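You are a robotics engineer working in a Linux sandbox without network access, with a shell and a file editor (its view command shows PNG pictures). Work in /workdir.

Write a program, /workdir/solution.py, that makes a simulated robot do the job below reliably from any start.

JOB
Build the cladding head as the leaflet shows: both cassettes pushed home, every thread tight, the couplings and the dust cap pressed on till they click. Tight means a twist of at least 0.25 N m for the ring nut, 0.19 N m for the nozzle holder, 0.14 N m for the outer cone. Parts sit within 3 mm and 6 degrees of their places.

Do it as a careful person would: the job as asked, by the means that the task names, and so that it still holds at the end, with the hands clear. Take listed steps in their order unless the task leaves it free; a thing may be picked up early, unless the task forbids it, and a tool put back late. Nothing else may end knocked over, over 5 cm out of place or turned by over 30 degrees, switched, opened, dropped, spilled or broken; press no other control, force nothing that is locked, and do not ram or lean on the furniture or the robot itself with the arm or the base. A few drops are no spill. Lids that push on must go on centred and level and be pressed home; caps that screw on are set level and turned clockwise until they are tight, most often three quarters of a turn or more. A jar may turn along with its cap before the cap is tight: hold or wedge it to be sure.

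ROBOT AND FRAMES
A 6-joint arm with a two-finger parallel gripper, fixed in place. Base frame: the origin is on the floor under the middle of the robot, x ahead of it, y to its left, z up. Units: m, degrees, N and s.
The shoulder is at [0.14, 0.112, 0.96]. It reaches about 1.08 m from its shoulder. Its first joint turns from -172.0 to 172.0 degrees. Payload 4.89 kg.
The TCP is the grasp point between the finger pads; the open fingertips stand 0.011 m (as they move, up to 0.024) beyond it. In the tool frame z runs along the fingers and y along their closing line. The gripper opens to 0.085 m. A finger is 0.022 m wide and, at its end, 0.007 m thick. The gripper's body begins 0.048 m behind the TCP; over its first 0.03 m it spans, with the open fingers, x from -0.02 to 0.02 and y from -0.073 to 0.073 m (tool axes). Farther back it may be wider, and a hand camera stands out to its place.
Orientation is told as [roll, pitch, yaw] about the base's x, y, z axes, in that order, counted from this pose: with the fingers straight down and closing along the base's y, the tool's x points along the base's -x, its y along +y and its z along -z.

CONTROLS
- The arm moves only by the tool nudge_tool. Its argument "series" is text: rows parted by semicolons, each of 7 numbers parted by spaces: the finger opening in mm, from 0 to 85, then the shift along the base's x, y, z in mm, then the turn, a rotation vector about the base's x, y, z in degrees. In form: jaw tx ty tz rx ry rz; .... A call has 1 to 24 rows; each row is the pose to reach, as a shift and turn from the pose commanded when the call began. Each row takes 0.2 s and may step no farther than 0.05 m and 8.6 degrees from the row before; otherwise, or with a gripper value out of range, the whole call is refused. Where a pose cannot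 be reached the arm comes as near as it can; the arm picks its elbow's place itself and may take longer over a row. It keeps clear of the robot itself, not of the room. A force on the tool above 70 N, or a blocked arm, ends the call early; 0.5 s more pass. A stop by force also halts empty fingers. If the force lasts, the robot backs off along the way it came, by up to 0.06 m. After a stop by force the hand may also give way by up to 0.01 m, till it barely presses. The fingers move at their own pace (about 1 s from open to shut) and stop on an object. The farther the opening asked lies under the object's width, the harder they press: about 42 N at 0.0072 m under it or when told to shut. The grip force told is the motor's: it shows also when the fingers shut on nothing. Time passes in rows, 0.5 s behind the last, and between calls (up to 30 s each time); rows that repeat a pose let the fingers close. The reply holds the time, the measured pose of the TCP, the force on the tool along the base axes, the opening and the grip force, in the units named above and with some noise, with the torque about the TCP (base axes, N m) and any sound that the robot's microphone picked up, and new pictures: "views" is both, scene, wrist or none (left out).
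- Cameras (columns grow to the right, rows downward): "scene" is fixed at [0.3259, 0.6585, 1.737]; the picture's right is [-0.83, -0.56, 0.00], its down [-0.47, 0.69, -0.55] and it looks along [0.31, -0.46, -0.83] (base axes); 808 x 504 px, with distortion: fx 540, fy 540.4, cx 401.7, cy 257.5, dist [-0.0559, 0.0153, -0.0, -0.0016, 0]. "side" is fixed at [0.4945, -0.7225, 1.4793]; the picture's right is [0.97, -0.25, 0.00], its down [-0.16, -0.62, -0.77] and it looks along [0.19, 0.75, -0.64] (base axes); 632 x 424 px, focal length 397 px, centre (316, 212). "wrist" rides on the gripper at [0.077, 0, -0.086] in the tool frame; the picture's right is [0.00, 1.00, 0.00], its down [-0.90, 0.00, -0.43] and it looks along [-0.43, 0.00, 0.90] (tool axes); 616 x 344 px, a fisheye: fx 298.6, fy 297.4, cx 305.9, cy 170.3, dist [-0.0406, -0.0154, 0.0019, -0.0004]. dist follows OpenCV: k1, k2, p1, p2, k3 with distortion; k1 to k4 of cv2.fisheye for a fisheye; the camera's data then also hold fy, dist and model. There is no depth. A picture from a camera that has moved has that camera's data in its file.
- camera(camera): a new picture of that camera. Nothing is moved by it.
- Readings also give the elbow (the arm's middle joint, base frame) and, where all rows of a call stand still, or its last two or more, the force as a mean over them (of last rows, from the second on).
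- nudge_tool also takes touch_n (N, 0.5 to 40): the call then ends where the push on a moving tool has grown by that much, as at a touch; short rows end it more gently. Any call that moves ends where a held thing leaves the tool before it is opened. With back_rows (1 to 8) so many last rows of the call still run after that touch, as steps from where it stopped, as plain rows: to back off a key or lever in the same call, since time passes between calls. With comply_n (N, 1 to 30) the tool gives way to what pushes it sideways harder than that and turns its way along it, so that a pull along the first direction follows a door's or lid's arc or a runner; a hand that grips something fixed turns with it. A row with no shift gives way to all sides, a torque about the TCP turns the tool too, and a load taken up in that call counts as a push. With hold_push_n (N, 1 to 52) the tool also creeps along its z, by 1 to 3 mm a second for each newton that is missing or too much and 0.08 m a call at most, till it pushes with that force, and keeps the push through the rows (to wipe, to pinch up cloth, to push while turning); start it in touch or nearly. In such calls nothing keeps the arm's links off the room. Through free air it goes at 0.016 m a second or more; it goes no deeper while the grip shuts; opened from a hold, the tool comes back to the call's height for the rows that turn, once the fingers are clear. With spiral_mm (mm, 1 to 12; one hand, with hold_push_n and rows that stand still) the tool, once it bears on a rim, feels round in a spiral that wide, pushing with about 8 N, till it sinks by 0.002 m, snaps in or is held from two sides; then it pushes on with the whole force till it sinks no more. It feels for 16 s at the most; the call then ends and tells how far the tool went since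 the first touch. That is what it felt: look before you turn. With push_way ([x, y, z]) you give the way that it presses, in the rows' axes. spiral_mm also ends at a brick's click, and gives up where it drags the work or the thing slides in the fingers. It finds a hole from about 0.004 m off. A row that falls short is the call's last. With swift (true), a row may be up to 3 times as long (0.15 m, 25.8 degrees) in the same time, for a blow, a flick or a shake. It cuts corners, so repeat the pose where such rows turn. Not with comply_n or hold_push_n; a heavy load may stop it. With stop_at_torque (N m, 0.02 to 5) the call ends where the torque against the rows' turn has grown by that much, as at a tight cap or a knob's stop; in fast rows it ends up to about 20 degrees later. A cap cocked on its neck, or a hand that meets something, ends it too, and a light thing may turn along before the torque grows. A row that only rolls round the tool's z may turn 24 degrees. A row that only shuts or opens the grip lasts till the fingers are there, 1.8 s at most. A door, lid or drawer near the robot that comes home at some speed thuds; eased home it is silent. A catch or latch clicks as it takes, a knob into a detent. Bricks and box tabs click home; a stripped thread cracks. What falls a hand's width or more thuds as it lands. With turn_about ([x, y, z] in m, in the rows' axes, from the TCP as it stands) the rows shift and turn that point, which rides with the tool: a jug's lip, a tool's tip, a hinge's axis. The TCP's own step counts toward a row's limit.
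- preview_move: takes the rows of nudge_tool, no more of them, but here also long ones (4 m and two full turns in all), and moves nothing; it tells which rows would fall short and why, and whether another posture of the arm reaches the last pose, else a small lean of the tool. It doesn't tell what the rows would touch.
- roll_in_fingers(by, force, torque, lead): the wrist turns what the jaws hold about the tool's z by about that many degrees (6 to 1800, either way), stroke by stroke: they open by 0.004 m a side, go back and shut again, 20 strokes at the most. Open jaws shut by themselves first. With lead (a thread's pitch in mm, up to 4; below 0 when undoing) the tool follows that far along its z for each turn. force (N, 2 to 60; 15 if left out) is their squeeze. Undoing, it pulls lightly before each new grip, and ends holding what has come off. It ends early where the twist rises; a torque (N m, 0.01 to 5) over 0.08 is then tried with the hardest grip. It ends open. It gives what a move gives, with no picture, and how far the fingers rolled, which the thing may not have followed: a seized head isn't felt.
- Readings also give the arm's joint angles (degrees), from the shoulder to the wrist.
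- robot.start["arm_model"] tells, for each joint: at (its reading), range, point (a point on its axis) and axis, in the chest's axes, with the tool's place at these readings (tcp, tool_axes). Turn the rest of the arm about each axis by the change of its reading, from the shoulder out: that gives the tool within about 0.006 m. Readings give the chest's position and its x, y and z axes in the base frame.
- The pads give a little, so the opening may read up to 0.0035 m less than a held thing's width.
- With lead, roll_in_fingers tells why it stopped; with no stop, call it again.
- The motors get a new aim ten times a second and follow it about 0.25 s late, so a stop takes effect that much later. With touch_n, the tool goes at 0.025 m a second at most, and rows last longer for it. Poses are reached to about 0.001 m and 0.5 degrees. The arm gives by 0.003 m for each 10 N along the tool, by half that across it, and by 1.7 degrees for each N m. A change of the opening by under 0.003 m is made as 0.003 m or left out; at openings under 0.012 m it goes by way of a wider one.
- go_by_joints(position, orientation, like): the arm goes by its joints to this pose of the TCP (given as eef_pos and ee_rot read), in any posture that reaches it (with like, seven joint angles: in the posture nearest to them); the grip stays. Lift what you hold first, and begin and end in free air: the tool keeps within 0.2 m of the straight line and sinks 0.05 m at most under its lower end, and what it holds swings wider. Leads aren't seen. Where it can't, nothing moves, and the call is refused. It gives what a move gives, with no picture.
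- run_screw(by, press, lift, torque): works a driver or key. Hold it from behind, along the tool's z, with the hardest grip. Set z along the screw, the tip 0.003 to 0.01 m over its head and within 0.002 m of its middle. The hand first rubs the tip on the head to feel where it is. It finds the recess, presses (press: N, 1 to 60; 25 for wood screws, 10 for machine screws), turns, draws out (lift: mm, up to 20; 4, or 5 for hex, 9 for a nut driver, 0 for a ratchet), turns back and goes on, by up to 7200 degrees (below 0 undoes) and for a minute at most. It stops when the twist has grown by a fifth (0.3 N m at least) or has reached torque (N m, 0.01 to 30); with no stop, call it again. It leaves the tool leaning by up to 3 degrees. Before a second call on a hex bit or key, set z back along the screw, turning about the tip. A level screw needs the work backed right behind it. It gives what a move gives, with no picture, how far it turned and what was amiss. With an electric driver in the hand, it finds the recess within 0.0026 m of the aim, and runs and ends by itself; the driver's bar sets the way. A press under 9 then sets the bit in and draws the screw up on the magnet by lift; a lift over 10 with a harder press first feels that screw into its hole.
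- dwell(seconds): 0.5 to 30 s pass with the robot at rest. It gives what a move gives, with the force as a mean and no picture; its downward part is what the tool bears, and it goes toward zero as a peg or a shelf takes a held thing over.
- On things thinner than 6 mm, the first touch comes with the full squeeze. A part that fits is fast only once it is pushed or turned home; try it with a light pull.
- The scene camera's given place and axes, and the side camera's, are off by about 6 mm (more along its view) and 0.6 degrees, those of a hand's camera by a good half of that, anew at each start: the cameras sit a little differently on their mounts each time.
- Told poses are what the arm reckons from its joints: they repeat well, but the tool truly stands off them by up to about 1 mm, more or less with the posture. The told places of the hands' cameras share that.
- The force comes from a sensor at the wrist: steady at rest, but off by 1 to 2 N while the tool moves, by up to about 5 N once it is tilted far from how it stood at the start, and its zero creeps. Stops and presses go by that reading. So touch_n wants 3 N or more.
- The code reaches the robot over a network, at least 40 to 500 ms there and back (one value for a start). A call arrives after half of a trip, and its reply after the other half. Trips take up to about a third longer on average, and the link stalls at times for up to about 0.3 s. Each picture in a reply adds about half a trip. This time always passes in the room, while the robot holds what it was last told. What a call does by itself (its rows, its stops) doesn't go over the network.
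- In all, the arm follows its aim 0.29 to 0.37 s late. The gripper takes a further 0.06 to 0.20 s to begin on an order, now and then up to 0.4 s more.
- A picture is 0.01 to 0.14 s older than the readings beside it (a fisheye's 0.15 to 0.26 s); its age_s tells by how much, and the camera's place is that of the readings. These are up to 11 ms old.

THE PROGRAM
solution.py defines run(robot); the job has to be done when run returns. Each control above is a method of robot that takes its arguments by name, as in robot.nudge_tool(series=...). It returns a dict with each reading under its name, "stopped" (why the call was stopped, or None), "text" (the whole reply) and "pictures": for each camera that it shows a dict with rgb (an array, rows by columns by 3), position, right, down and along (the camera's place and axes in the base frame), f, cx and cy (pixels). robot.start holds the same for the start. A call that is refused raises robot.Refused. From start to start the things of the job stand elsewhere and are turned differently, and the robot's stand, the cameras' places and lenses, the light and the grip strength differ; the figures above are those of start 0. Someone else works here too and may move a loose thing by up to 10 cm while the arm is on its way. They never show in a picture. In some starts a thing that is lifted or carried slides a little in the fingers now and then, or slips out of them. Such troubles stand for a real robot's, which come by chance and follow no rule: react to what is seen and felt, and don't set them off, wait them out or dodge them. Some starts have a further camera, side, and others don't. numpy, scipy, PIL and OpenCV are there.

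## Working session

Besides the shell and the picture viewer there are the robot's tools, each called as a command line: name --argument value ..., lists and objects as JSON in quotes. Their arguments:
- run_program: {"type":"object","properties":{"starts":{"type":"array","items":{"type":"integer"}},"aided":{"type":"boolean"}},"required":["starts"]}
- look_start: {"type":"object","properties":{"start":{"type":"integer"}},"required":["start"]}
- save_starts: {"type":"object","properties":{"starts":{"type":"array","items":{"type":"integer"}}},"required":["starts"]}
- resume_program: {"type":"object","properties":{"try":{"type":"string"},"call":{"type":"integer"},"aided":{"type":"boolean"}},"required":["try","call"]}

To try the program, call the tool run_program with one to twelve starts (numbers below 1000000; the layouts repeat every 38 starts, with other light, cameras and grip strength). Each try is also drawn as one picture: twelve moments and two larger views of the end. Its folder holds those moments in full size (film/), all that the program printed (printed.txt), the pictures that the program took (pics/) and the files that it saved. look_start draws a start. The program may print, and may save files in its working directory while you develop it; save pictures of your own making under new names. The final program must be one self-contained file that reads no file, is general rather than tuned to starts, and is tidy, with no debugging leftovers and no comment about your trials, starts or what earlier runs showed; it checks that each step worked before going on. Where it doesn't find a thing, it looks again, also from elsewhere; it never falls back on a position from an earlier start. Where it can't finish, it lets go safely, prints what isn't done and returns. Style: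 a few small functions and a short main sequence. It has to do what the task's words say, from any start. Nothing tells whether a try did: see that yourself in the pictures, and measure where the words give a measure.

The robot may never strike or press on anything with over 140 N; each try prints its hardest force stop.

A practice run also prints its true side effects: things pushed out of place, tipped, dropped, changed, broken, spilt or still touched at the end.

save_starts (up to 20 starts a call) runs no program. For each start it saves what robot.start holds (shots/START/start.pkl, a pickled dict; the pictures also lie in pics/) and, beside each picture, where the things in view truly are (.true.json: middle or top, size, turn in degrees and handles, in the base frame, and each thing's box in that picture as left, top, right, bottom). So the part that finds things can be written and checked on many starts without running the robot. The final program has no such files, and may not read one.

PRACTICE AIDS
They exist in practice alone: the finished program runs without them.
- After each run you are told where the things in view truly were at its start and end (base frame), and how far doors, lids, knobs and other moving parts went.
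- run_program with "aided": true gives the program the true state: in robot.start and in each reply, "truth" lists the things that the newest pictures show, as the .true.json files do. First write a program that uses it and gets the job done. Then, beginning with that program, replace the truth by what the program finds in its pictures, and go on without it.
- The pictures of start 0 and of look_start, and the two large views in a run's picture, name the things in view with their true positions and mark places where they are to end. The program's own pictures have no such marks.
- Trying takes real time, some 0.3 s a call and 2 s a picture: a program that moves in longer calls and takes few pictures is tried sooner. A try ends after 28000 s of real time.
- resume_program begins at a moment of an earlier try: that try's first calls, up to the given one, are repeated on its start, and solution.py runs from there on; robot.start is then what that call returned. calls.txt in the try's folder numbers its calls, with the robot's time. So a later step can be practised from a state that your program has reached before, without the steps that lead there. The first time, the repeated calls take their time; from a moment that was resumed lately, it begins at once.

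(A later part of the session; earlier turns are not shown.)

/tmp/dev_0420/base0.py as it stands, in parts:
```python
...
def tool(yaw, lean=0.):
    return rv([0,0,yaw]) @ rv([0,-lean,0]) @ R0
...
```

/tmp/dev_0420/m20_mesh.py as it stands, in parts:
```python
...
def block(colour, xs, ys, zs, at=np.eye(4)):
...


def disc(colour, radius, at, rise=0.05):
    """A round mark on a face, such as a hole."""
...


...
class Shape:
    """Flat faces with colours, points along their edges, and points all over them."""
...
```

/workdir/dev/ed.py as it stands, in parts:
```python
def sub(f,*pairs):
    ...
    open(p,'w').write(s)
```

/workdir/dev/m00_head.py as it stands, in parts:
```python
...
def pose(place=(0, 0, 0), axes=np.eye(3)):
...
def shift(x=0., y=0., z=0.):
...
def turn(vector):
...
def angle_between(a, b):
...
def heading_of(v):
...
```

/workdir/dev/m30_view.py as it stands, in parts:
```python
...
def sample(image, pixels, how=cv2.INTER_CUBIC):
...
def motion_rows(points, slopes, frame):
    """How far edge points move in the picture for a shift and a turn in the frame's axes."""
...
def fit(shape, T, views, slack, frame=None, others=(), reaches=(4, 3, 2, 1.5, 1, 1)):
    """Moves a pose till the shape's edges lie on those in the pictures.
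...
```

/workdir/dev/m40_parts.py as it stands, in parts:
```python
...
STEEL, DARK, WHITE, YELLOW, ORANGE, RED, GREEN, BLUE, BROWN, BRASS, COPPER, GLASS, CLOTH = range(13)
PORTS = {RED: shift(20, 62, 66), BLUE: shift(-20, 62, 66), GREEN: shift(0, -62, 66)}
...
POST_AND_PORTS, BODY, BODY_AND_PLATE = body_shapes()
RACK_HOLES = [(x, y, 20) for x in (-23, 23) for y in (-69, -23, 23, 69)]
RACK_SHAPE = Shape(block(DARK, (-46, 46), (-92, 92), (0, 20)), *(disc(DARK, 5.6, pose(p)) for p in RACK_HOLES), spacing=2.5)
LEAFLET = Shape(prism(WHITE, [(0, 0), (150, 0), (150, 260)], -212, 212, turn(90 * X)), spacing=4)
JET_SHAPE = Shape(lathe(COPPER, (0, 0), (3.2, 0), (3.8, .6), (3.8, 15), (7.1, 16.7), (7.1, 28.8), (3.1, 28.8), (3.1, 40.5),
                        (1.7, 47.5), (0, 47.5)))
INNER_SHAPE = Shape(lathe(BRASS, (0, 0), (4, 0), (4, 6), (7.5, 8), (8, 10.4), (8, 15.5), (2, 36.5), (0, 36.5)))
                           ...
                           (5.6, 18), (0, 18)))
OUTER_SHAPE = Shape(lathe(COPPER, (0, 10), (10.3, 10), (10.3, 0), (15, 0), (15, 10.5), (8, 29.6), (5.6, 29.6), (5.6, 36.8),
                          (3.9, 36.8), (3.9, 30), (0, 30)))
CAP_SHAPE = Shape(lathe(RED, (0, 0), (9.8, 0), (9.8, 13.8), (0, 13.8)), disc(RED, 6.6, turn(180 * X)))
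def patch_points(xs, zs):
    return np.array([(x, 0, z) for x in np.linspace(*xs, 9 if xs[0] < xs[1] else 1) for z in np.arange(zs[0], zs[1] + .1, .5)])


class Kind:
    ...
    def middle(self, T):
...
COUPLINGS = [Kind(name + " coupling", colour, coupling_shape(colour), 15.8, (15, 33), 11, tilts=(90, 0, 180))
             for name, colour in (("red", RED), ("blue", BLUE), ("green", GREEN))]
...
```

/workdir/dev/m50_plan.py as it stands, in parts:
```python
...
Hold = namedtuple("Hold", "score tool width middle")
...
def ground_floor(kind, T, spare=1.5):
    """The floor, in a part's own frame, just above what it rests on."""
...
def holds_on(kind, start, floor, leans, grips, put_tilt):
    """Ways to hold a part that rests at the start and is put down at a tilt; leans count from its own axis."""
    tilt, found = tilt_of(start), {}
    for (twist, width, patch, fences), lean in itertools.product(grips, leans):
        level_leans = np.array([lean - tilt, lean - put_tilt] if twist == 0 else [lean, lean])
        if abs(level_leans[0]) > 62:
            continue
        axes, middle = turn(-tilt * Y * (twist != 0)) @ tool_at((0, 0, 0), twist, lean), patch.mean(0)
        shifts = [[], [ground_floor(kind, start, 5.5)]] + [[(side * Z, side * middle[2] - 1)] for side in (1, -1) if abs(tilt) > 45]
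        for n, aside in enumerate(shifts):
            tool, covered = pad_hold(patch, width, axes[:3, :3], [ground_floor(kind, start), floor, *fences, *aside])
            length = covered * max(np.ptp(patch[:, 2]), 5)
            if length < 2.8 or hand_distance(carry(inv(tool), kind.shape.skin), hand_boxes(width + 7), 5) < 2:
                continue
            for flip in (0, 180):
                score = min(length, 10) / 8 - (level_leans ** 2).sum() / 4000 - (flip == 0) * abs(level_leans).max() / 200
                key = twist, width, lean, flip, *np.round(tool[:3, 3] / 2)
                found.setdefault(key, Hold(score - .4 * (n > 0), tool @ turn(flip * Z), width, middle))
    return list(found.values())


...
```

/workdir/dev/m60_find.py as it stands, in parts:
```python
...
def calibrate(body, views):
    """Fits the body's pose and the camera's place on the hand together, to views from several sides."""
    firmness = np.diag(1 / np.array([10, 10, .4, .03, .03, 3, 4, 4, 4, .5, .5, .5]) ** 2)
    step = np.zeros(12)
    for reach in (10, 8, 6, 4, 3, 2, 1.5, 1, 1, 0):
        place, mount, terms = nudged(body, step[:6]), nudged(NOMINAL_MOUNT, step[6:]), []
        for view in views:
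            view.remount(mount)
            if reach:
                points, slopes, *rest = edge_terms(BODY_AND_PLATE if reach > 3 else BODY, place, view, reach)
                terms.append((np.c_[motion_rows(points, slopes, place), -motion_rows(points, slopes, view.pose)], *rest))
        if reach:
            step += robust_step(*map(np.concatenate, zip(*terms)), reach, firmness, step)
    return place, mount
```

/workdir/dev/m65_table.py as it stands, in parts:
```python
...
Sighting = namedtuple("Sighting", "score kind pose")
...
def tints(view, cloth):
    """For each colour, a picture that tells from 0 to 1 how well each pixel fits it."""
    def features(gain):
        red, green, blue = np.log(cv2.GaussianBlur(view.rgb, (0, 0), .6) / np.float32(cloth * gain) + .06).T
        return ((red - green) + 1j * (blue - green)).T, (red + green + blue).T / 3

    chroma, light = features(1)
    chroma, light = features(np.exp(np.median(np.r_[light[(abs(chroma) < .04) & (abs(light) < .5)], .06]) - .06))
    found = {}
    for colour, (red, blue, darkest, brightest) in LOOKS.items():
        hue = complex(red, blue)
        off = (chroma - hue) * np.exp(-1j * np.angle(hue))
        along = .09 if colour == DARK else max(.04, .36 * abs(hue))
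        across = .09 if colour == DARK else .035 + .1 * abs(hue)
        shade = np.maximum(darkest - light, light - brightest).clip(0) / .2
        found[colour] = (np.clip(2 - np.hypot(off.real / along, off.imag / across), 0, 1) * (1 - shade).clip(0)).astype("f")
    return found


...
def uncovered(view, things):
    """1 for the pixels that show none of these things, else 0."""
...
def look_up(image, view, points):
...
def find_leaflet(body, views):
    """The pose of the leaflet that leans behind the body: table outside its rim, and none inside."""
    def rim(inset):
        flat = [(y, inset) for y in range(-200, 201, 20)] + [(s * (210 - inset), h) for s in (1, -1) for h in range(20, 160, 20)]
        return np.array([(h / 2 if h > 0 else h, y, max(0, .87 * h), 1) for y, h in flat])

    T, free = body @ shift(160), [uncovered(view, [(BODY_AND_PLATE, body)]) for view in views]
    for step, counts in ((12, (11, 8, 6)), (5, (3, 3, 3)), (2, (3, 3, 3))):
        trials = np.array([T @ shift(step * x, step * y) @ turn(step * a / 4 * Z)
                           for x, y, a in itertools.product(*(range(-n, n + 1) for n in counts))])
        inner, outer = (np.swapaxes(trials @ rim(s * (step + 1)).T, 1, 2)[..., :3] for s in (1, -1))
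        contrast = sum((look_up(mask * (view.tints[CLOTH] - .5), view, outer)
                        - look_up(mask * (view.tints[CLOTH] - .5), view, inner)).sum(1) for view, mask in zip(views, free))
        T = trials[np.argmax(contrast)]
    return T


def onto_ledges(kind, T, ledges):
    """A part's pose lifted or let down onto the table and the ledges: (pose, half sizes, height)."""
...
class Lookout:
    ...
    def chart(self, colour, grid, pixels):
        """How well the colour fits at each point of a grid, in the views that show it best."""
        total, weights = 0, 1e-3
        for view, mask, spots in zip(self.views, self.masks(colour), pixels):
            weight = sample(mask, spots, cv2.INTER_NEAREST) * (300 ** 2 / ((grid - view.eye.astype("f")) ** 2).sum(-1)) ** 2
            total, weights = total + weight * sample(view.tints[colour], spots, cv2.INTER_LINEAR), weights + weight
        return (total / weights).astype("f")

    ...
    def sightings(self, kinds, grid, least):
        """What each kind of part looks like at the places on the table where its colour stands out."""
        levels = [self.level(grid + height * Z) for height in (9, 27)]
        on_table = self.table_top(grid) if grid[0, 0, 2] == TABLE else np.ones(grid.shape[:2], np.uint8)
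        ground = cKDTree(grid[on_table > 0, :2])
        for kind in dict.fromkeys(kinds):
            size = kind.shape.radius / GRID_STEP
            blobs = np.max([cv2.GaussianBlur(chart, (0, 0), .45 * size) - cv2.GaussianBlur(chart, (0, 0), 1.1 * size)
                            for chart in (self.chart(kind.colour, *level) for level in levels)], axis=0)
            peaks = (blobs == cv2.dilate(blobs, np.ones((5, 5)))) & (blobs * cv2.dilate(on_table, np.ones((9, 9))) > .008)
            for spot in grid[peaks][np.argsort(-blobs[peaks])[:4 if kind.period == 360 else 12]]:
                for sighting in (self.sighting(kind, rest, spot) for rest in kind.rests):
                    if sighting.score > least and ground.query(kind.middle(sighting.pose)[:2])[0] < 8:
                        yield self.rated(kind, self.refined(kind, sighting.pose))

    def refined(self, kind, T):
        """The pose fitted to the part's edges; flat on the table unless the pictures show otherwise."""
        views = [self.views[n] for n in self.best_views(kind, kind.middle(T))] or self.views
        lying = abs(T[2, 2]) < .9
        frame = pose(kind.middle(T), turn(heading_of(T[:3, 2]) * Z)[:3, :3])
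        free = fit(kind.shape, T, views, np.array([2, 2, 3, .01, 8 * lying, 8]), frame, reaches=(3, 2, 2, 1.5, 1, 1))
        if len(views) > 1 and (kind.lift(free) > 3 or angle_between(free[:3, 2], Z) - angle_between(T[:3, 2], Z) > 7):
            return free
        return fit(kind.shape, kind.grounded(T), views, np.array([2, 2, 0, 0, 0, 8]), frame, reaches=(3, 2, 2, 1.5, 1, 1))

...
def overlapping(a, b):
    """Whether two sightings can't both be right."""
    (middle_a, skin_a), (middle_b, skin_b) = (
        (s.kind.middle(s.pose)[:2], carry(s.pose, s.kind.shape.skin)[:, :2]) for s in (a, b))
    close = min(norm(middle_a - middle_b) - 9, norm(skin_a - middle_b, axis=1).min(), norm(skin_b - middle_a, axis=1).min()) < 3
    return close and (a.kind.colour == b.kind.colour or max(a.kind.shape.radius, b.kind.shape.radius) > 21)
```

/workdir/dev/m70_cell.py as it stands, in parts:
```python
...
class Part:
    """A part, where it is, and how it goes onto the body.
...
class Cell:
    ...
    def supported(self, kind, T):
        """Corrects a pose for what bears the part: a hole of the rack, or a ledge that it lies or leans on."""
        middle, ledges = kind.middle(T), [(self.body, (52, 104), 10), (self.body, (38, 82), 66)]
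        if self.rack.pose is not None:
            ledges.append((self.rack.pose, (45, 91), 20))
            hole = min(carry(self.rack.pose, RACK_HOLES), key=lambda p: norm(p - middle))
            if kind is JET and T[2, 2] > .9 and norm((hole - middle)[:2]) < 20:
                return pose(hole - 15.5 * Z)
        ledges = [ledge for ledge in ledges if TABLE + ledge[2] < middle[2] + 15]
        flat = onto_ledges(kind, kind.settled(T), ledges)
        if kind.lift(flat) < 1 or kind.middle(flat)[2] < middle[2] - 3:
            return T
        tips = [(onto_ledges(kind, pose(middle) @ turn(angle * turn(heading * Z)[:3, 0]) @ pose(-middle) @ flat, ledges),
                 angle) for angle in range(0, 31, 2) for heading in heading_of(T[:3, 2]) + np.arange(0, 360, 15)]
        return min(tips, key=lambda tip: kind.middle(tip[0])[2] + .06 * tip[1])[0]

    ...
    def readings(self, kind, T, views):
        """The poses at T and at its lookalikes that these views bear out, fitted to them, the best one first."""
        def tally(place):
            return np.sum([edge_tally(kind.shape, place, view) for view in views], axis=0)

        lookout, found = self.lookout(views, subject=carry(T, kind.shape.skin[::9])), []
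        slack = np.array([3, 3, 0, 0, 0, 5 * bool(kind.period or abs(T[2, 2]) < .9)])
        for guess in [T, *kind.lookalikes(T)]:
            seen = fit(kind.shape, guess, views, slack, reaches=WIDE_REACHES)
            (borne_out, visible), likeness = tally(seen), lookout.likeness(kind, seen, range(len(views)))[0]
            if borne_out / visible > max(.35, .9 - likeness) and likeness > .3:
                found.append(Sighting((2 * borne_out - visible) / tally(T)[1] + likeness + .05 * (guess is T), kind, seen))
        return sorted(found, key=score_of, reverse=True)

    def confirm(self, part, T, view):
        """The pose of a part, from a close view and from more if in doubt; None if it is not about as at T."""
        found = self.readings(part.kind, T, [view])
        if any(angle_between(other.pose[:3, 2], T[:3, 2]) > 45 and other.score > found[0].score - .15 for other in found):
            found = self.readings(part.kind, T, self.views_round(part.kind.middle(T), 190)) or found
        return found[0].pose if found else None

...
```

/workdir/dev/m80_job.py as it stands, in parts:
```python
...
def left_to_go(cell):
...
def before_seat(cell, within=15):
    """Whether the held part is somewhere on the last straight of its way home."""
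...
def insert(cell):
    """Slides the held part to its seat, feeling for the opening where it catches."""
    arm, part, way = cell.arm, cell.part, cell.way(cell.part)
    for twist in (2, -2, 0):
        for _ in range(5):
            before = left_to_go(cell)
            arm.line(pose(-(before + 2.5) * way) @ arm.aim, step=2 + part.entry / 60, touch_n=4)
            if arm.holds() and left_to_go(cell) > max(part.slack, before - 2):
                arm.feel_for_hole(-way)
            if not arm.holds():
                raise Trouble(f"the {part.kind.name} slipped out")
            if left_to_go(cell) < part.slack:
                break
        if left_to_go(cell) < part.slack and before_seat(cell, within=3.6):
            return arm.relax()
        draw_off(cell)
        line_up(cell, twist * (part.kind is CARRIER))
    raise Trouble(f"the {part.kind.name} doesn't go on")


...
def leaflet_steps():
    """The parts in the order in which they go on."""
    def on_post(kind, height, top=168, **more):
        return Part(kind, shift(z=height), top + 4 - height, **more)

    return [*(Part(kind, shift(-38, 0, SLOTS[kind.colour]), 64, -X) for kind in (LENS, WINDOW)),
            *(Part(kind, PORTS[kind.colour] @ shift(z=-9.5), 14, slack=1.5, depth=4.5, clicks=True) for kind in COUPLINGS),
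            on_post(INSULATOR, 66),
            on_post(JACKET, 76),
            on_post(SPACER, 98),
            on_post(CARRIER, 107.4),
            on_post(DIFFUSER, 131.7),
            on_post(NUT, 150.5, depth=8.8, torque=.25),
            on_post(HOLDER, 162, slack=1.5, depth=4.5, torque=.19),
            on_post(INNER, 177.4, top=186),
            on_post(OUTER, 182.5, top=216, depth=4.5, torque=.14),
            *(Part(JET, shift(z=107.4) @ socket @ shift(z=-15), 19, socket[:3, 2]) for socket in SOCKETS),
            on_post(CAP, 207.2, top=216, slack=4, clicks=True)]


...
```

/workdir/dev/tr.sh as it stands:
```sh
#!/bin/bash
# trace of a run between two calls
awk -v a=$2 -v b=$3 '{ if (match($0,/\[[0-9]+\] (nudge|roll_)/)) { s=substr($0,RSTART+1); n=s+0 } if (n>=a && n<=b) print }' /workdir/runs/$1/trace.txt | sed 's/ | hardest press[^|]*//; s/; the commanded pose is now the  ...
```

```bash
cd /workdir/dev; python3 - <<'E'
exec(open('/workdir/dev/ed.py').read())
sub('m80_job.py',
"if left_to_go(cell) < part.slack and before_seat(cell, within=3.6):","if left_to_go(cell) < part.slack and (arm.clicked or before_seat(cell, within=3.6)):",
"""            *(Part(kind, PORTS[kind.colour] @ shift(z=-9.5), 14, slack=1.5, depth=4.5, clicks=True) for kind in COUPLINGS),
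""","""            *(Part(kind, PORTS[kind.colour] @ shift(z=-9.5), 14, slack=1.5, depth=4.5, clicks=True)
              for kind in COUPLINGS),
""")
sub('m40_parts.py',
"""RACK_SHAPE = Shape(block(DARK, (-46, 46), (-92, 92), (0, 20)), *(disc(DARK, 5.6, pose(p)) for p in RACK_HOLES), spacing=2.5)
""","""RACK_SHAPE = Shape(block(DARK, (-46, 46), (-92, 92), (0, 20)), *(disc(DARK, 5.6, pose(p)) for p in RACK_HOLES),
                   spacing=2.5)
""",
"""(7.1, 28.8), (3.1, 28.8), (3.1, 40.5),
                        (1.7, 47.5)""","""(7.1, 28.8), (3.1, 28.8),
                        (3.1, 40.5), (1.7, 47.5)""",
"""(8, 29.6), (5.6, 29.6), (5.6, 36.8),
                          (3.9, 36.8)""","""(8, 29.6), (5.6, 29.6),
                          (5.6, 36.8), (3.9, 36.8)""",
"""    return np.array([(x, 0, z) for x in np.linspace(*xs, 9 if xs[0] < xs[1] else 1) for z in np.arange(zs[0], zs[1] + .1, .5)])
""","""    across = np.linspace(*xs, 9 if xs[0] < xs[1] else 1)
    return np.array([(x, 0, z) for x in across for z in np.arange(zs[0], zs[1] + .1, .5)])
""")
sub('m50_plan.py',
"""        shifts = [[], [ground_floor(kind, start, 5.5)]] + [[(side * Z, side * middle[2] - 1)] for side in (1, -1) if abs(tilt) > 45]
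""","""        shifts = [[], [ground_floor(kind, start, 5.5)]]
        shifts += [[(side * Z, side * middle[2] - 1)] for side in (1, -1) if abs(tilt) > 45]
""",
"""            for flip in (0, 180):
                score = min(length, 10) / 8 - (level_leans ** 2).sum() / 4000 - (flip == 0) * abs(level_leans).max() / 200
                key = twist, width, lean, flip, *np.round(tool[:3, 3] / 2)
                found.setdefault(key, Hold(score - .4 * (n > 0), tool @ turn(flip * Z), width, middle))
""","""            score = min(length, 10) / 8 - (level_leans ** 2).sum() / 4000 - .4 * (n > 0)
            for flip, cost in ((0, abs(level_leans).max() / 200), (180, 0)):
                key = twist, width, lean, flip, *np.round(tool[:3, 3] / 2)
                found.setdefault(key, Hold(score - cost, tool @ turn(flip * Z), width, middle))
""")
sub('m60_find.py',
"""                terms.append((np.c_[motion_rows(points, slopes, place), -motion_rows(points, slopes, view.pose)], *rest))
""","""                rows = np.c_[motion_rows(points, slopes, place), -motion_rows(points, slopes, view.pose)]
                terms.append((rows, *rest))
""")
sub('m65_table.py',
"""        found[colour] = (np.clip(2 - np.hypot(off.real / along, off.imag / across), 0, 1) * (1 - shade).clip(0)).astype("f")
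""","""        hue_fit = np.clip(2 - np.hypot(off.real / along, off.imag / across), 0, 1)
        found[colour] = (hue_fit * (1 - shade).clip(0)).astype("f")
""",
"""        flat = [(y, inset) for y in range(-200, 201, 20)] + [(s * (210 - inset), h) for s in (1, -1) for h in range(20, 160, 20)]
""","""        flat = [(y, inset) for y in range(-200, 201, 20)]
        flat += [(side * (210 - inset), h) for side in (1, -1) for h in range(20, 160, 20)]
""",
"""    T, free = body @ shift(160), [uncovered(view, [(BODY_AND_PLATE, body)]) for view in views]
""","""    T = body @ shift(160)
    cloths = [uncovered(view, [(BODY_AND_PLATE, body)]) * (view.tints[CLOTH] - .5) for view in views]
""",
"""        contrast = sum((look_up(mask * (view.tints[CLOTH] - .5), view, outer)
                        - look_up(mask * (view.tints[CLOTH] - .5), view, inner)).sum(1) for view, mask in zip(views, free))
""","""        contrast = sum((look_up(cloth, view, outer) - look_up(cloth, view, inner)).sum(1)
                       for view, cloth in zip(views, cloths))
""",
"""            weight = sample(mask, spots, cv2.INTER_NEAREST) * (300 ** 2 / ((grid - view.eye.astype("f")) ** 2).sum(-1)) ** 2
""","""            nearness = 300 ** 2 / ((grid - view.eye.astype("f")) ** 2).sum(-1)
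            weight = sample(mask, spots, cv2.INTER_NEAREST) * nearness ** 2
""",
"""            peaks = (blobs == cv2.dilate(blobs, np.ones((5, 5)))) & (blobs * cv2.dilate(on_table, np.ones((9, 9))) > .008)
""","""            peaks = (blobs == cv2.dilate(blobs, np.ones((5, 5)))) & (blobs * near_table > .008)
""",
"""        ground = cKDTree(grid[on_table > 0, :2])
""","""        ground, near_table = cKDTree(grid[on_table > 0, :2]), cv2.dilate(on_table, np.ones((9, 9)))
""",
"""        lying = abs(T[2, 2]) < .9
        frame = pose(kind.middle(T), turn(heading_of(T[:3, 2]) * Z)[:3, :3])
        free = fit(kind.shape, T, views, np.array([2, 2, 3, .01, 8 * lying, 8]), frame, reaches=(3, 2, 2, 1.5, 1, 1))
""","""        lying, reaches = abs(T[2, 2]) < .9, (3, 2, 2, 1.5, 1, 1)
        frame = pose(kind.middle(T), turn(heading_of(T[:3, 2]) * Z)[:3, :3])
        free = fit(kind.shape, T, views, np.array([2, 2, 3, .01, 8 * lying, 8]), frame, reaches=reaches)
""",
"np.array([2, 2, 0, 0, 0, 8]), frame, reaches=(3, 2, 2, 1.5, 1, 1))","np.array([2, 2, 0, 0, 0, 8]), frame, reaches=reaches)",
"""    close = min(norm(middle_a - middle_b) - 9, norm(skin_a - middle_b, axis=1).min(), norm(skin_b - middle_a, axis=1).min()) < 3
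    return close and""","""    gaps = np.r_[norm(middle_a - middle_b) - 9, norm(skin_a - middle_b, axis=1), norm(skin_b - middle_a, axis=1)]
    return gaps.min() < 3 and""")
sub('m70_cell.py',
"""        tips = [(onto_ledges(kind, pose(middle) @ turn(angle * turn(heading * Z)[:3, 0]) @ pose(-middle) @ flat, ledges),
                 angle) for angle in range(0, 31, 2) for heading in heading_of(T[:3, 2]) + np.arange(0, 360, 15)]
""","""        axes = [turn(heading * Z)[:3, 0] for heading in heading_of(T[:3, 2]) + np.arange(0, 360, 15)]
        tips = [(onto_ledges(kind, pose(middle) @ turn(angle * axis) @ pose(-middle) @ flat, ledges), angle)
                for angle in range(0, 31, 2) for axis in axes]
""",
"""                found.append(Sighting((2 * borne_out - visible) / tally(T)[1] + likeness + .05 * (guess is T), kind, seen))
""","""                score = (2 * borne_out - visible) / tally(T)[1] + likeness + .05 * (guess is T)
                found.append(Sighting(score, kind, seen))
""",
"""        if any(angle_between(other.pose[:3, 2], T[:3, 2]) > 45 and other.score > found[0].score - .15 for other in found):
""","""        rivals = [other for other in found if other.score > found[0].score - .15]
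        if any(angle_between(other.pose[:3, 2], T[:3, 2]) > 45 for other in rivals):
""")
E
awk 'length>120 {print FILENAME": "FNR": "length}' m[0-9]*.py; ./mkd.sh None; cp -r /workdir/dev /tmp/dev_0540; echo ok
```

```text
ok
```

run_program --starts '[10,11,13,17,19,20]'

```text
start 10: the program ran to its end; ended at 1254 s after 364 calls; force stops 0; side effects: none; picture: runs/028_start10/film.png
truly, at the start (base frame, m): lens cassette middle [0.447, 0.281, 0.747], turned -15.0 degrees; window cassette middle [0.525, 0.143, 0.747], turned -153.0 degrees; insulator ring middle [0.556, 0.65, 0.745], turned 168.0 degrees; cooling jacket middle [0.593, 0.427, 0.751], turned -113.0 degrees; spacer ring middle [0.567, 0.541, 0.745], turned 55.0 degrees; jet carrier middle [0.694, 0.686, 0.755], turned 13.0 degrees; gas diffuser middle [0.724, 0.56, 0.745], turned 58.0 degrees; inner cone middle [0.75, 0.207, 0.758], turned 162.0 degrees; powder jet middle [0.865, 0.051, 0.764], turned 137.0 degrees; powder jet middle [0.541, -0.116, 0.764], turned -142.0 degrees; powder jet middle [0.646, 0.2, 0.764], turned 80.0 degrees; powder jet middle [0.653, 0.151, 0.764], turned 41.0 degrees; blue coupling middle [0.854, 0.1, 0.748], turned 3.0 degrees; red coupling middle [0.783, 0.143, 0.748], turned 74.0 degrees; green coupling middle [0.549, -0.024, 0.748], turned -151.0 degrees; ring nut middle [0.766, 0.397, 0.747], turned -13.0 degrees
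truly, at the end (base frame, m): lens cassette middle [0.652, 0.35, 0.765], turned -90.0 degrees; window cassette middle [0.652, 0.35, 0.789], turned -90.0 degrees; insulator ring middle [0.675, 0.35, 0.811], turned -177.0 degrees; cooling jacket middle [0.675, 0.35, 0.827], turned 98.0 degrees; spacer ring middle [0.675, 0.35, 0.843], turned 40.0 degrees; jet carrier middle [0.675, 0.35, 0.863], turned 0.0 degrees; gas diffuser middle [0.675, 0.35, 0.877], turned 43.0 degrees; inner cone middle [0.675, 0.35, 0.936], turned -169.0 degrees; powder jet middle [0.641, 0.385, 0.883], turned -89.0 degrees; powder jet middle [0.64, 0.315, 0.883], turned -66.0 degrees; powder jet middle [0.71, 0.315, 0.883], turned 36.0 degrees; powder jet middle [0.71, 0.385, 0.883], turned 87.0 degrees; blue coupling middle [0.655, 0.412, 0.812], turned 96.0 degrees; red coupling middle [0.695, 0.412, 0.813], turned 109.0 degrees; green coupling middle [0.675, 0.288, 0.813], turned -32.0 degrees; ring nut middle [0.675, 0.35, 0.889], turned 28.0 degrees
The cladding head is built.
calls 364 clock 1254 real 615 cpu 67

start 11: the program ran to its end; ended at 1562 s after 406 calls; force stops 0; side effects: none; picture: runs/028_start11/film.png
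truly, at the start (base frame, m): lens cassette middle [0.851, 0.563, 0.747], turned 153.0 degrees; window cassette middle [0.53, 0.335, 0.747], turned 125.0 degrees; insulator ring middle [0.62, 0.558, 0.745], turned 66.0 degrees; cooling jacket middle [0.644, 0.337, 0.751], turned -117.0 degrees; spacer ring middle [0.763, 0.628, 0.745], turned 19.0 degrees; jet carrier middle [0.827, 0.385, 0.755], turned -174.0 degrees; gas diffuser middle [0.593, 0.725, 0.745], turned -45.0 degrees; inner cone middle [0.883, 0.097, 0.758], turned 83.0 degrees; powder jet middle [0.614, 0.092, 0.764], turned 167.0 degrees; powder jet middle [0.847, -0.145, 0.764], turned 61.0 degrees; powder jet middle [0.833, 0.043, 0.764], turned 148.0 degrees; powder jet middle [0.818, 0.238, 0.764], turned -118.0 degrees; blue coupling middle [0.669, 0.085, 0.748], turned 98.0 degrees; red coupling middle [0.529, 0.015, 0.748], turned -107.0 degrees; green coupling middle [0.597, 0.038, 0.748], turned 20.0 degrees; ring nut middle [0.692, 0.447, 0.747], turned -24.0 degrees
truly, at the end (base frame, m): lens cassette middle [0.702, 0.25, 0.765], turned -90.0 degrees; window cassette middle [0.702, 0.25, 0.789], turned -90.0 degrees; insulator ring middle [0.725, 0.25, 0.811], turned 66.0 degrees; cooling jacket middle [0.725, 0.25, 0.827], turned 93.0 degrees; spacer ring middle [0.725, 0.25, 0.843], turned 4.0 degrees; jet carrier middle [0.725, 0.25, 0.863], turned 180.0 degrees; gas diffuser middle [0.725, 0.25, 0.877], turned -75.0 degrees; inner cone middle [0.725, 0.25, 0.936], turned 82.0 degrees; powder jet middle [0.69, 0.285, 0.883], turned 122.0 degrees; powder jet middle [0.76, 0.284, 0.883], turned 122.0 degrees; powder jet middle [0.69, 0.215, 0.883], turned -168.0 degrees;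 powder jet middle [0.759, 0.214, 0.883], turned -176.0 degrees; blue coupling middle [0.705, 0.312, 0.813], turned 102.0 degrees; red coupling middle [0.745, 0.312, 0.813], turned 99.0 degrees; green coupling middle [0.725, 0.188, 0.813], turned -38.0 degrees; ring nut middle [0.725, 0.25, 0.889], turned -66.0 degrees
The cladding head is built.
calls 406 clock 1562 real 757 cpu 76

start 13: the program ran to its end; ended at 1415 s after 406 calls; force stops 0; side effects: none; picture: runs/028_start13/film.png
truly, at the start (base frame, m): lens cassette middle [0.901, 0.255, 0.747], turned 109.0 degrees; window cassette middle [0.648, 0.223, 0.747], turned 17.0 degrees; insulator ring middle [0.671, 0.781, 0.745], turned 155.0 degrees; cooling jacket middle [0.764, 0.405, 0.751], turned -122.0 degrees; spacer ring middle [0.804, 0.505, 0.745], turned -77.0 degrees; jet carrier middle [0.671, 0.579, 0.755], turned 21.0 degrees; gas diffuser middle [0.908, 0.48, 0.745], turned -171.0 degrees; inner cone middle [0.641, -0.203, 0.758], turned 94.0 degrees; powder jet middle [0.937, -0.07, 0.764], turned 111.0 degrees; powder jet middle [0.693, -0.049, 0.764], turned 175.0 degrees; powder jet middle [0.708, -0.197, 0.764], turned -101.0 degrees; powder jet middle [0.65, -0.071, 0.764], turned 115.0 degrees; blue coupling middle [0.944, 0.013, 0.748], turned 178.0 degrees; red coupling middle [0.879, 0.0, 0.748], turned -148.0 degrees; green coupling middle [0.699, 0.044, 0.748], turned 145.0 degrees; ring nut middle [0.871, 0.072, 0.747], turned -137.0 degrees
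truly, at the end (base frame, m): lens cassette middle [0.752, 0.25, 0.765], turned -90.0 degrees; window cassette middle [0.751, 0.25, 0.789], turned -90.0 degrees; insulator ring middle [0.775, 0.25, 0.811], turned -161.0 degrees; cooling jacket middle [0.775, 0.25, 0.827], turned 89.0 degrees; spacer ring middle [0.775, 0.25, 0.843], turned -108.0 degrees; jet carrier middle [0.775, 0.25, 0.863], turned 0.0 degrees; gas diffuser middle [0.775, 0.25, 0.877], turned -156.0 degrees; inner cone middle [0.775, 0.25, 0.936], turned 114.0 degrees; powder jet middle [0.81, 0.285, 0.883], turned -113.0 degrees; powder jet middle [0.74, 0.285, 0.883], turned 146.0 degrees; powder jet middle [0.81, 0.216, 0.883], turned -117.0 degrees; powder jet middle [0.74, 0.215, 0.883], turned 173.0 degrees; blue coupling middle [0.755, 0.312, 0.813], turned 122.0 degrees; red coupling middle [0.795, 0.312, 0.813], turned 138.0 degrees; green coupling middle [0.775, 0.188, 0.813], turned 45.0 degrees; ring nut middle [0.775, 0.25, 0.889], turned -141.0 degrees
  trouble at 147: the green coupling was missed
The cladding head is built.
calls 406 clock 1415 real 673 cpu 71

start 17: the program ran to its end; ended at 856 s after 311 calls; force stops 0; side effects: none; picture: runs/028_start17/film.png
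truly, at the start (base frame, m): lens cassette middle [0.671, 0.477, 0.747], turned 176.0 degrees; window cassette middle [0.636, 0.143, 0.747], turned 14.0 degrees; insulator ring middle [0.741, 0.722, 0.745], turned -104.0 degrees; cooling jacket middle [0.7, 0.615, 0.751], turned 155.0 degrees; spacer ring middle [0.593, 0.463, 0.745], turned 103.0 degrees; jet carrier middle [0.838, 0.593, 0.755], turned 16.0 degrees; gas diffuser middle [0.787, 0.439, 0.745], turned -93.0 degrees; inner cone middle [0.688, -0.143, 0.758], turned -112.0 degrees; powder jet middle [0.665, 0.036, 0.764], turned -83.0 degrees; powder jet middle [0.932, 0.17, 0.764], turned -53.0 degrees; powder jet middle [0.785, -0.165, 0.764], turned -62.0 degrees; powder jet middle [0.717, 0.07, 0.764], turned 91.0 degrees; blue coupling middle [0.879, 0.113, 0.748], turned -67.0 degrees; red coupling middle [0.972, 0.255, 0.748], turned -40.0 degrees; green coupling middle [1.061, -0.098, 0.748], turned 77.0 degrees; ring nut middle [0.754, 0.146, 0.747], turned 57.0 degrees
truly, at the end (base frame, m): lens cassette middle [0.802, 0.3, 0.765], turned -90.0 degrees; window cassette middle [0.802, 0.3, 0.789], turned -90.0 degrees; insulator ring middle [0.729, 0.285, 0.745], turned 26.0 degrees; cooling jacket middle [0.7, 0.615, 0.751], turned 155.0 degrees; spacer ring middle [0.593, 0.463, 0.745], turned 103.0 degrees; jet carrier middle [0.838, 0.593, 0.755], turned 16.0 degrees; gas diffuser middle [0.787, 0.439, 0.745], turned -93.0 degrees; inner cone middle [0.688, -0.143, 0.758], turned -112.0 degrees; powder jet middle [0.665, 0.036, 0.764], turned -83.0 degrees; powder jet middle [0.932, 0.17, 0.764], turned -53.0 degrees; powder jet middle [0.785, -0.165, 0.764], turned -62.0 degrees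; powder jet middle [0.717, 0.07, 0.764], turned 91.0 degrees; blue coupling middle [0.805, 0.362, 0.813], turned -163.0 degrees; red coupling middle [0.845, 0.362, 0.813], turned 131.0 degrees; green coupling middle [0.825, 0.238, 0.813], turned -71.0 degrees; ring nut middle [0.754, 0.146, 0.747], turned 57.0 degrees
  trouble at 38: the lens cassette slipped out
  trouble at 130: the red coupling slipped out
  trouble at 262: the insulator ring slipped out
  trouble at 274: the insulator ring slipped out
  trouble at 285: the insulator ring was missed
  trouble at 290: the insulator ring was missed
  trouble at 295: the insulator ring was missed
  trouble at 300: the insulator ring was missed
  trouble at 305: the insulator ring was missed
  trouble at 310: the insulator ring was missed
Stopped: the insulator ring was missed. Not done: insulator ring, cooling jacket, spacer ring, jet carrier, gas diffuser, ring nut, nozzle holder, inner cone, outer cone, powder jet, powder jet, powder jet, powder jet, dust cap.
calls 311 clock 856 real 432 cpu 89

start 19: the program ran to its end; ended at 1679 s after 470 calls; force stops 0; side effects: none; picture: runs/028_start19/film.png
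truly, at the start (base frame, m): lens cassette middle [0.852, 0.41, 0.747], turned 125.0 degrees; window cassette middle [0.569, 0.116, 0.747], turned -144.0 degrees; insulator ring middle [0.611, 0.462, 0.745], turned -151.0 degrees; cooling jacket middle [0.646, 0.783, 0.751], turned -170.0 degrees; spacer ring middle [0.583, 0.561, 0.745], turned 16.0 degrees; jet carrier middle [0.737, 0.553, 0.755], turned -177.0 degrees; gas diffuser middle [0.848, 0.546, 0.745], turned -95.0 degrees; inner cone middle [0.639, 0.136, 0.758], turned -44.0 degrees; powder jet middle [0.567, -0.065, 0.764], turned 16.0 degrees; powder jet middle [0.886, -0.059, 0.764], turned -133.0 degrees; powder jet middle [0.912, 0.078, 0.764], turned 63.0 degrees; powder jet middle [0.723, 0.056, 0.764], turned 85.0 degrees; blue coupling middle [0.888, -0.154, 0.748], turned 55.0 degrees; red coupling middle [0.802, 0.071, 0.748], turned 62.0 degrees; green coupling middle [0.851, 0.242, 0.748], turned -28.0 degrees; ring nut middle [0.642, -0.04, 0.747], turned -12.0 degrees
truly, at the end (base frame, m): lens cassette middle [0.751, 0.25, 0.765], turned -90.0 degrees; window cassette middle [0.751, 0.25, 0.789], turned -90.0 degrees; insulator ring middle [0.775, 0.25, 0.811], turned 135.0 degrees; cooling jacket middle [0.775, 0.25, 0.827], turned -125.0 degrees; spacer ring middle [0.775, 0.251, 0.843], turned 1.0 degrees; jet carrier middle [0.775, 0.251, 0.863], turned -90.0 degrees; gas diffuser middle [0.775, 0.25, 0.877], turned -110.0 degrees; inner cone middle [0.775, 0.25, 0.936], turned -44.0 degrees; powder jet middle [0.74, 0.285, 0.883], turned 2.0 degrees; powder jet middle [0.74, 0.216, 0.883], turned 10.0 degrees; powder jet middle [0.81, 0.216, 0.883], turned 60.0 degrees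; powder jet middle [0.81, 0.285, 0.883], turned 129.0 degrees; blue coupling middle [0.755, 0.312, 0.813], turned 94.0 degrees; red coupling middle [0.795, 0.312, 0.813], turned 106.0 degrees; green coupling middle [0.775, 0.188, 0.813], turned 155.0 degrees; ring nut middle [0.775, 0.25, 0.889], turned -1.0 degrees
  trouble at 226: the jet carrier was missed
  trouble at 236: the jet carrier slipped out
  trouble at 322: the outer cone slipped out
  trouble at 417: the powder jet slipped out
The cladding head is built.
calls 470 clock 1679 real 854 cpu 118

start 20: the program ran to its end; ended at 1514 s after 399 calls; force stops 0; side effects: none; picture: runs/028_start20/film.png
truly, at the start (base frame, m): lens cassette middle [0.83, 0.619, 0.747], turned 166.0 degrees; window cassette middle [0.48, 0.318, 0.747], turned 177.0 degrees; insulator ring middle [0.548, 0.455, 0.745], turned 58.0 degrees; cooling jacket middle [0.51, 0.599, 0.751], turned -22.0 degrees; spacer ring middle [0.57, 0.816, 0.745], turned -7.0 degrees; jet carrier middle [0.652, 0.614, 0.755], turned 135.0 degrees; gas diffuser middle [0.696, 0.445, 0.745], turned -1.0 degrees; inner cone middle [0.568, -0.184, 0.758], turned -135.0 degrees; powder jet middle [0.793, -0.069, 0.764], turned 172.0 degrees; powder jet middle [0.482, -0.195, 0.764], turned 35.0 degrees; powder jet middle [0.473, -0.032, 0.764], turned 28.0 degrees; powder jet middle [0.526, -0.067, 0.764], turned -169.0 degrees; blue coupling middle [0.768, -0.012, 0.748], turned -91.0 degrees; red coupling middle [0.481, -0.079, 0.748], turned 95.0 degrees; green coupling middle [0.75, 0.138, 0.748], turned 1.0 degrees; ring nut middle [0.75, 0.311, 0.747], turned 138.0 degrees
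truly, at the end (base frame, m): lens cassette middle [0.652, 0.3, 0.765], turned -90.0 degrees; window cassette middle [0.651, 0.3, 0.789], turned -90.0 degrees; insulator ring middle [0.675, 0.3, 0.811], turned 43.0 degrees; cooling jacket middle [0.675, 0.3, 0.827], turned -22.0 degrees; spacer ring middle [0.675, 0.3, 0.843], turned -36.0 degrees; jet carrier middle [0.675, 0.301, 0.863], turned 90.0 degrees; gas diffuser middle [0.675, 0.3, 0.877], turned -31.0 degrees; inner cone middle [0.675, 0.3, 0.936], turned -107.0 degrees; powder jet middle [0.709, 0.265, 0.883], turned 143.0 degrees; powder jet middle [0.64, 0.335, 0.883], turned 35.0 degrees; powder jet middle [0.64, 0.266, 0.883], turned 57.0 degrees; powder jet middle [0.71, 0.336, 0.883], turned -108.0 degrees; blue coupling middle [0.655, 0.362, 0.812], turned 86.0 degrees; red coupling middle [0.695, 0.363, 0.813], turned 107.0 degrees; green coupling middle [0.675, 0.238, 0.813], turned -30.0 degrees; ring nut middle [0.675, 0.3, 0.889], turned 143.0 degrees
  trouble at 318: the powder jet did not come along
The cladding head is built.
calls 399 clock 1514 real 704 cpu 69
```

```bash
cd /workdir; dev/tr.sh 028_start17 250 296 200; grep -c "leant on" runs/028_*/trace.txt; ls runs/028_start17/snaps | tail -16
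```

```text
[250]  p [824.8 238.2 861.1] gap 0.0/0.00 g 31 F [-1.5 -0.5 15.9] 
[251]  p [825.5 238.1 861. ] gap 0.0/0.00 g 32 F [-2.1 -1.4 18. ] 
[252]  p [825.1 238.3 860.8] gap 0.0/0.00 g 32 F [-1.9 -0.9 19.8] 
![253]  p [824.9 237.4 856.5] gap 0.0/0.00 g 32 F [-1.4 -2.6 14.9] heard: snap
[254]  p [824.  238.3 896.6] gap 0.0/0.00 g 34 F [-0.1 -0.4 -0.2] 
== 5 insulator ring call 254 t 704
PLAN 1.0s insulator ring seat -0.14 -0.14 35u 35u w 52 open 66 from (741 721 745.0 t0 h-0)
[255]  p [740.  718.  989.4] gap 66.5/66.0 g 0 F [ 2.6  1.  -1.6] 
[256]  p [739.9 717.8 815.2] gap 66.5/66.0 g 0 F [ 2.3  1.3 -1.6] 
confirm insulator ring [ 0.45  0.03 -0.  ] [-0. -0.  0.] match 0.85 like 0.89
[257]  p [741.1 717.8 785.3] gap 66.5/66.0 g 0 F [ 2.   1.4 -1.8] 
[258] touch_n=6 p [741.2 717.8 765.9] gap 66.5/66.0 g 0 F [ 2.2  1.9 -2.1] 
[259]  p [741.1 717.7 766.1] gap 51.4/0.00 g 40 F [ 2.   1.8 -1.5] 
[260]  p [741.2 717.7 773.2] gap 51.4/0.00 g 40 F [ 2.6  1.7 -2.8] 
[261]  p [741.6 717.3 815.2] gap 51.4/0.00 g 40 F [ 1.9  1.2 -2.7] 
![262]  p [813.4 556.9 849.5] gap 14.0/0.00 g 1 F [ 1.8  1.8 -2. ] stopped in row 10: the held thing left the tool
TROUBLE Trouble('the insulator ring slipped out')
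LOST insulator ring recover
[263]  p [813.7 556.5 849.7] gap 59.2/59.0 g 0 F [ 1.8  1.6 -1.6] 
[264]  p [731.5 613.1 905.5] gap 85.1/85.0 g 0 F [-0.5 -1.8  0.3] 
[265]  p [771.5 527.7 924.4] gap 85.1/85.0 g 0 F [-0.3 -0.4 -0.3] 
[266]  p [776.7 520.6 924.5] gap 85.1/85.0 g 0 F [-0.5 -0.1 -0.1] 
STOCK of 3 views rack (825 -31 750.0 t0 h-0)
SEARCHED insulator ring (773 555 745.0 t0 h0)
PLAN 1.0s insulator ring seat -0.10 -0.10 35u 35u w 52 open 66 from (773 555 745.0 t0 h0)
[267]  p [769.1 557.9 815.5] gap 66.1/66.0 g 0 F [-1.  -3.1  1.3] 
confirm insulator ring [-0.46  0.6   0.  ] [ 0.  0. -0.] match 0.89 like 0.84
[268]  p [768.9 557.7 785.2] gap 66.1/66.0 g 0 F [-0.3 -3.3  1.7] 
[269] touch_n=6 p [769.2 557.5 766.3] gap 66.1/66.0 g 0 F [-0.4 -3.3  1.7] 
[270]  p [769.1 557.5 766.5] gap 51.4/0.00 g 41 F [-0.4 -3.1  1.6] 
[271]  p [769.3 557.6 772.5] gap 51.4/0.00 g 40 F [-0.1 -3.   0.8] 
[272]  p [768.7 558.1 815.3] gap 51.4/0.00 g 41 F [-0.7 -3.1 -0.1] 
[273]  p [804.7 426.3 966.7] gap 51.4/0.00 g 41 F [-0.1 -0.6 -0.9] 
![274]  p [827.  297.  950.3] gap 27.6/0.00 g 1 F [ 2.1  1.4 -2.2] heard: thud | stopped in row 24: the held thing left the tool
TROUBLE Trouble('the insulator ring slipped out')
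LOST insulator ring recover
[275]  p [827.  297.  950.2] gap 59.5/59.0 g 0 F [ 2.1  1.5 -2.3] 
[276]  p [777.8 299.6 882.6] gap 85.1/85.0 g 0 F [ 0.1 -1.9  1. ] 
seated insulator ring 99.05 score 1.00
[277]  p [809.3 256.  882.5] gap 85.1/85.0 g 0 F [ 1.6  0.6 -1. ] 
seated insulator ring 94.20 score 0.67
[278]  p [808.8 344.1 989.8] gap 85.1/85.0 g 0 F [-1.3 -3.   1.6] 
[279]  p [809.2 343.7 882.7] gap 85.1/85.0 g 0 F [-1.2 -2.9  1.8] 
seated insulator ring 105.19 score 0.79
[280]  p [825.9 296.2 980.1] gap 66.5/66.0 g 0 F [ 1.9  1.5 -1.9] 
[281]  p [825.9 296.6 950.1] gap 66.5/66.0 g 0 F [ 2.3  2.  -1.5] 
[282] touch_n=6 p [826.  295.6 930.6] gap 66.5/66.0 g 0 F [ 2.2  2.1 -2.1] 
[283]  p [826.2 295.7 930.6] gap 15.0/0.00 g 42 F [ 4.   2.5 -2.2] 
[284]  p [826.1 295.7 930.5] gap 66.1/66.0 g 0 F [ 2.1  1.8 -1.9] 
[285]  p [825.8 295.6 980.2] gap 66.1/66.0 g 0 F [ 2.6  2.  -2. ] 
TROUBLE Trouble('the insulator ring was missed')
[286]  p [826.1 295.6 950.6] gap 66.1/66.0 g 0 F [ 1.7  1.7 -1.7] 
[287] touch_n=6 p [826.3 296.8 930.8] gap 66.1/66.0 g 0 F [ 2.3  1.2 -1.5] 
[288]  p [826.  296.6 931. ] gap 15.0/0.00 g 42 F [ 1.2  1.1 -1.9] 
[289]  p [826.2 296.7 930.4] gap 66.5/66.0 g 0 F [ 2.4  1.3 -1.7] 
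[290]  p [825.8 295.8 979.9] gap 66.5/66.0 g 0 F [ 2.4  1.8 -1.8] 
TROUBLE Trouble('the insulator ring was missed')
[291]  p [826.2 295.8 950.1] gap 66.5/66.0 g 0 F [ 2.1  1.6 -1.9] 
[292] touch_n=6 p [826.1 295.9 930.3] gap 66.5/66.0 g 0 F [ 2.5  1.7 -1.8] 
[293]  p [826.  296.  930.3] gap 15.0/0.00 g 42 F [ 2.5  1.4 -1.3] 
[294]  p [826.1 296.  930.4] gap 66.1/66.0 g 0 F [ 2.3  1.6 -1.6] 
[295]  p [826.  295.7 980.1] gap 66.1/66.0 g 0 F [ 2.1  1.8 -2.5] 
TROUBLE Trouble('the insulator ring was missed')
[296]  p [825.8 296.  950.6] gap 66.1/66.0 g 0 F [ 2.2  1.5 -2.4] 
runs/028_start10/trace.txt:0
runs/028_start11/trace.txt:0
runs/028_start13/trace.txt:0
runs/028_start17/trace.txt:0
runs/028_start19/trace.txt:0
runs/028_start20/trace.txt:0
026_0155.jpg
027_0156.jpg
028_0163.jpg
029_0186.jpg
030_0193.jpg
031_0216.jpg
032_0223.jpg
033_0227.jpg
034_0228.jpg
035_0235.jpg
036_0256.jpg
037_0264.jpg
038_0267.jpg
039_0276.jpg
040_0277.jpg
041_0279.jpg
```

```bash
cd /workdir; python3 - <<'E'
import cv2,numpy as np,glob
r='runs/028_start17/'
a=np.hstack([cv2.imread(f) for f in sorted(glob.glob(r+'snaps/*'))[-3:]])
b=np.vstack([np.hstack([cv2.imread(r+'views/%d.png'%n) for n in (276,277)])])
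a=cv2.copyMakeBorder(a,0,0,0,b.shape[1]-a.shape[1],0)
cv2.imwrite('v/a.png',np.vstack([a,b]))
E
```

```text
(no output)
```

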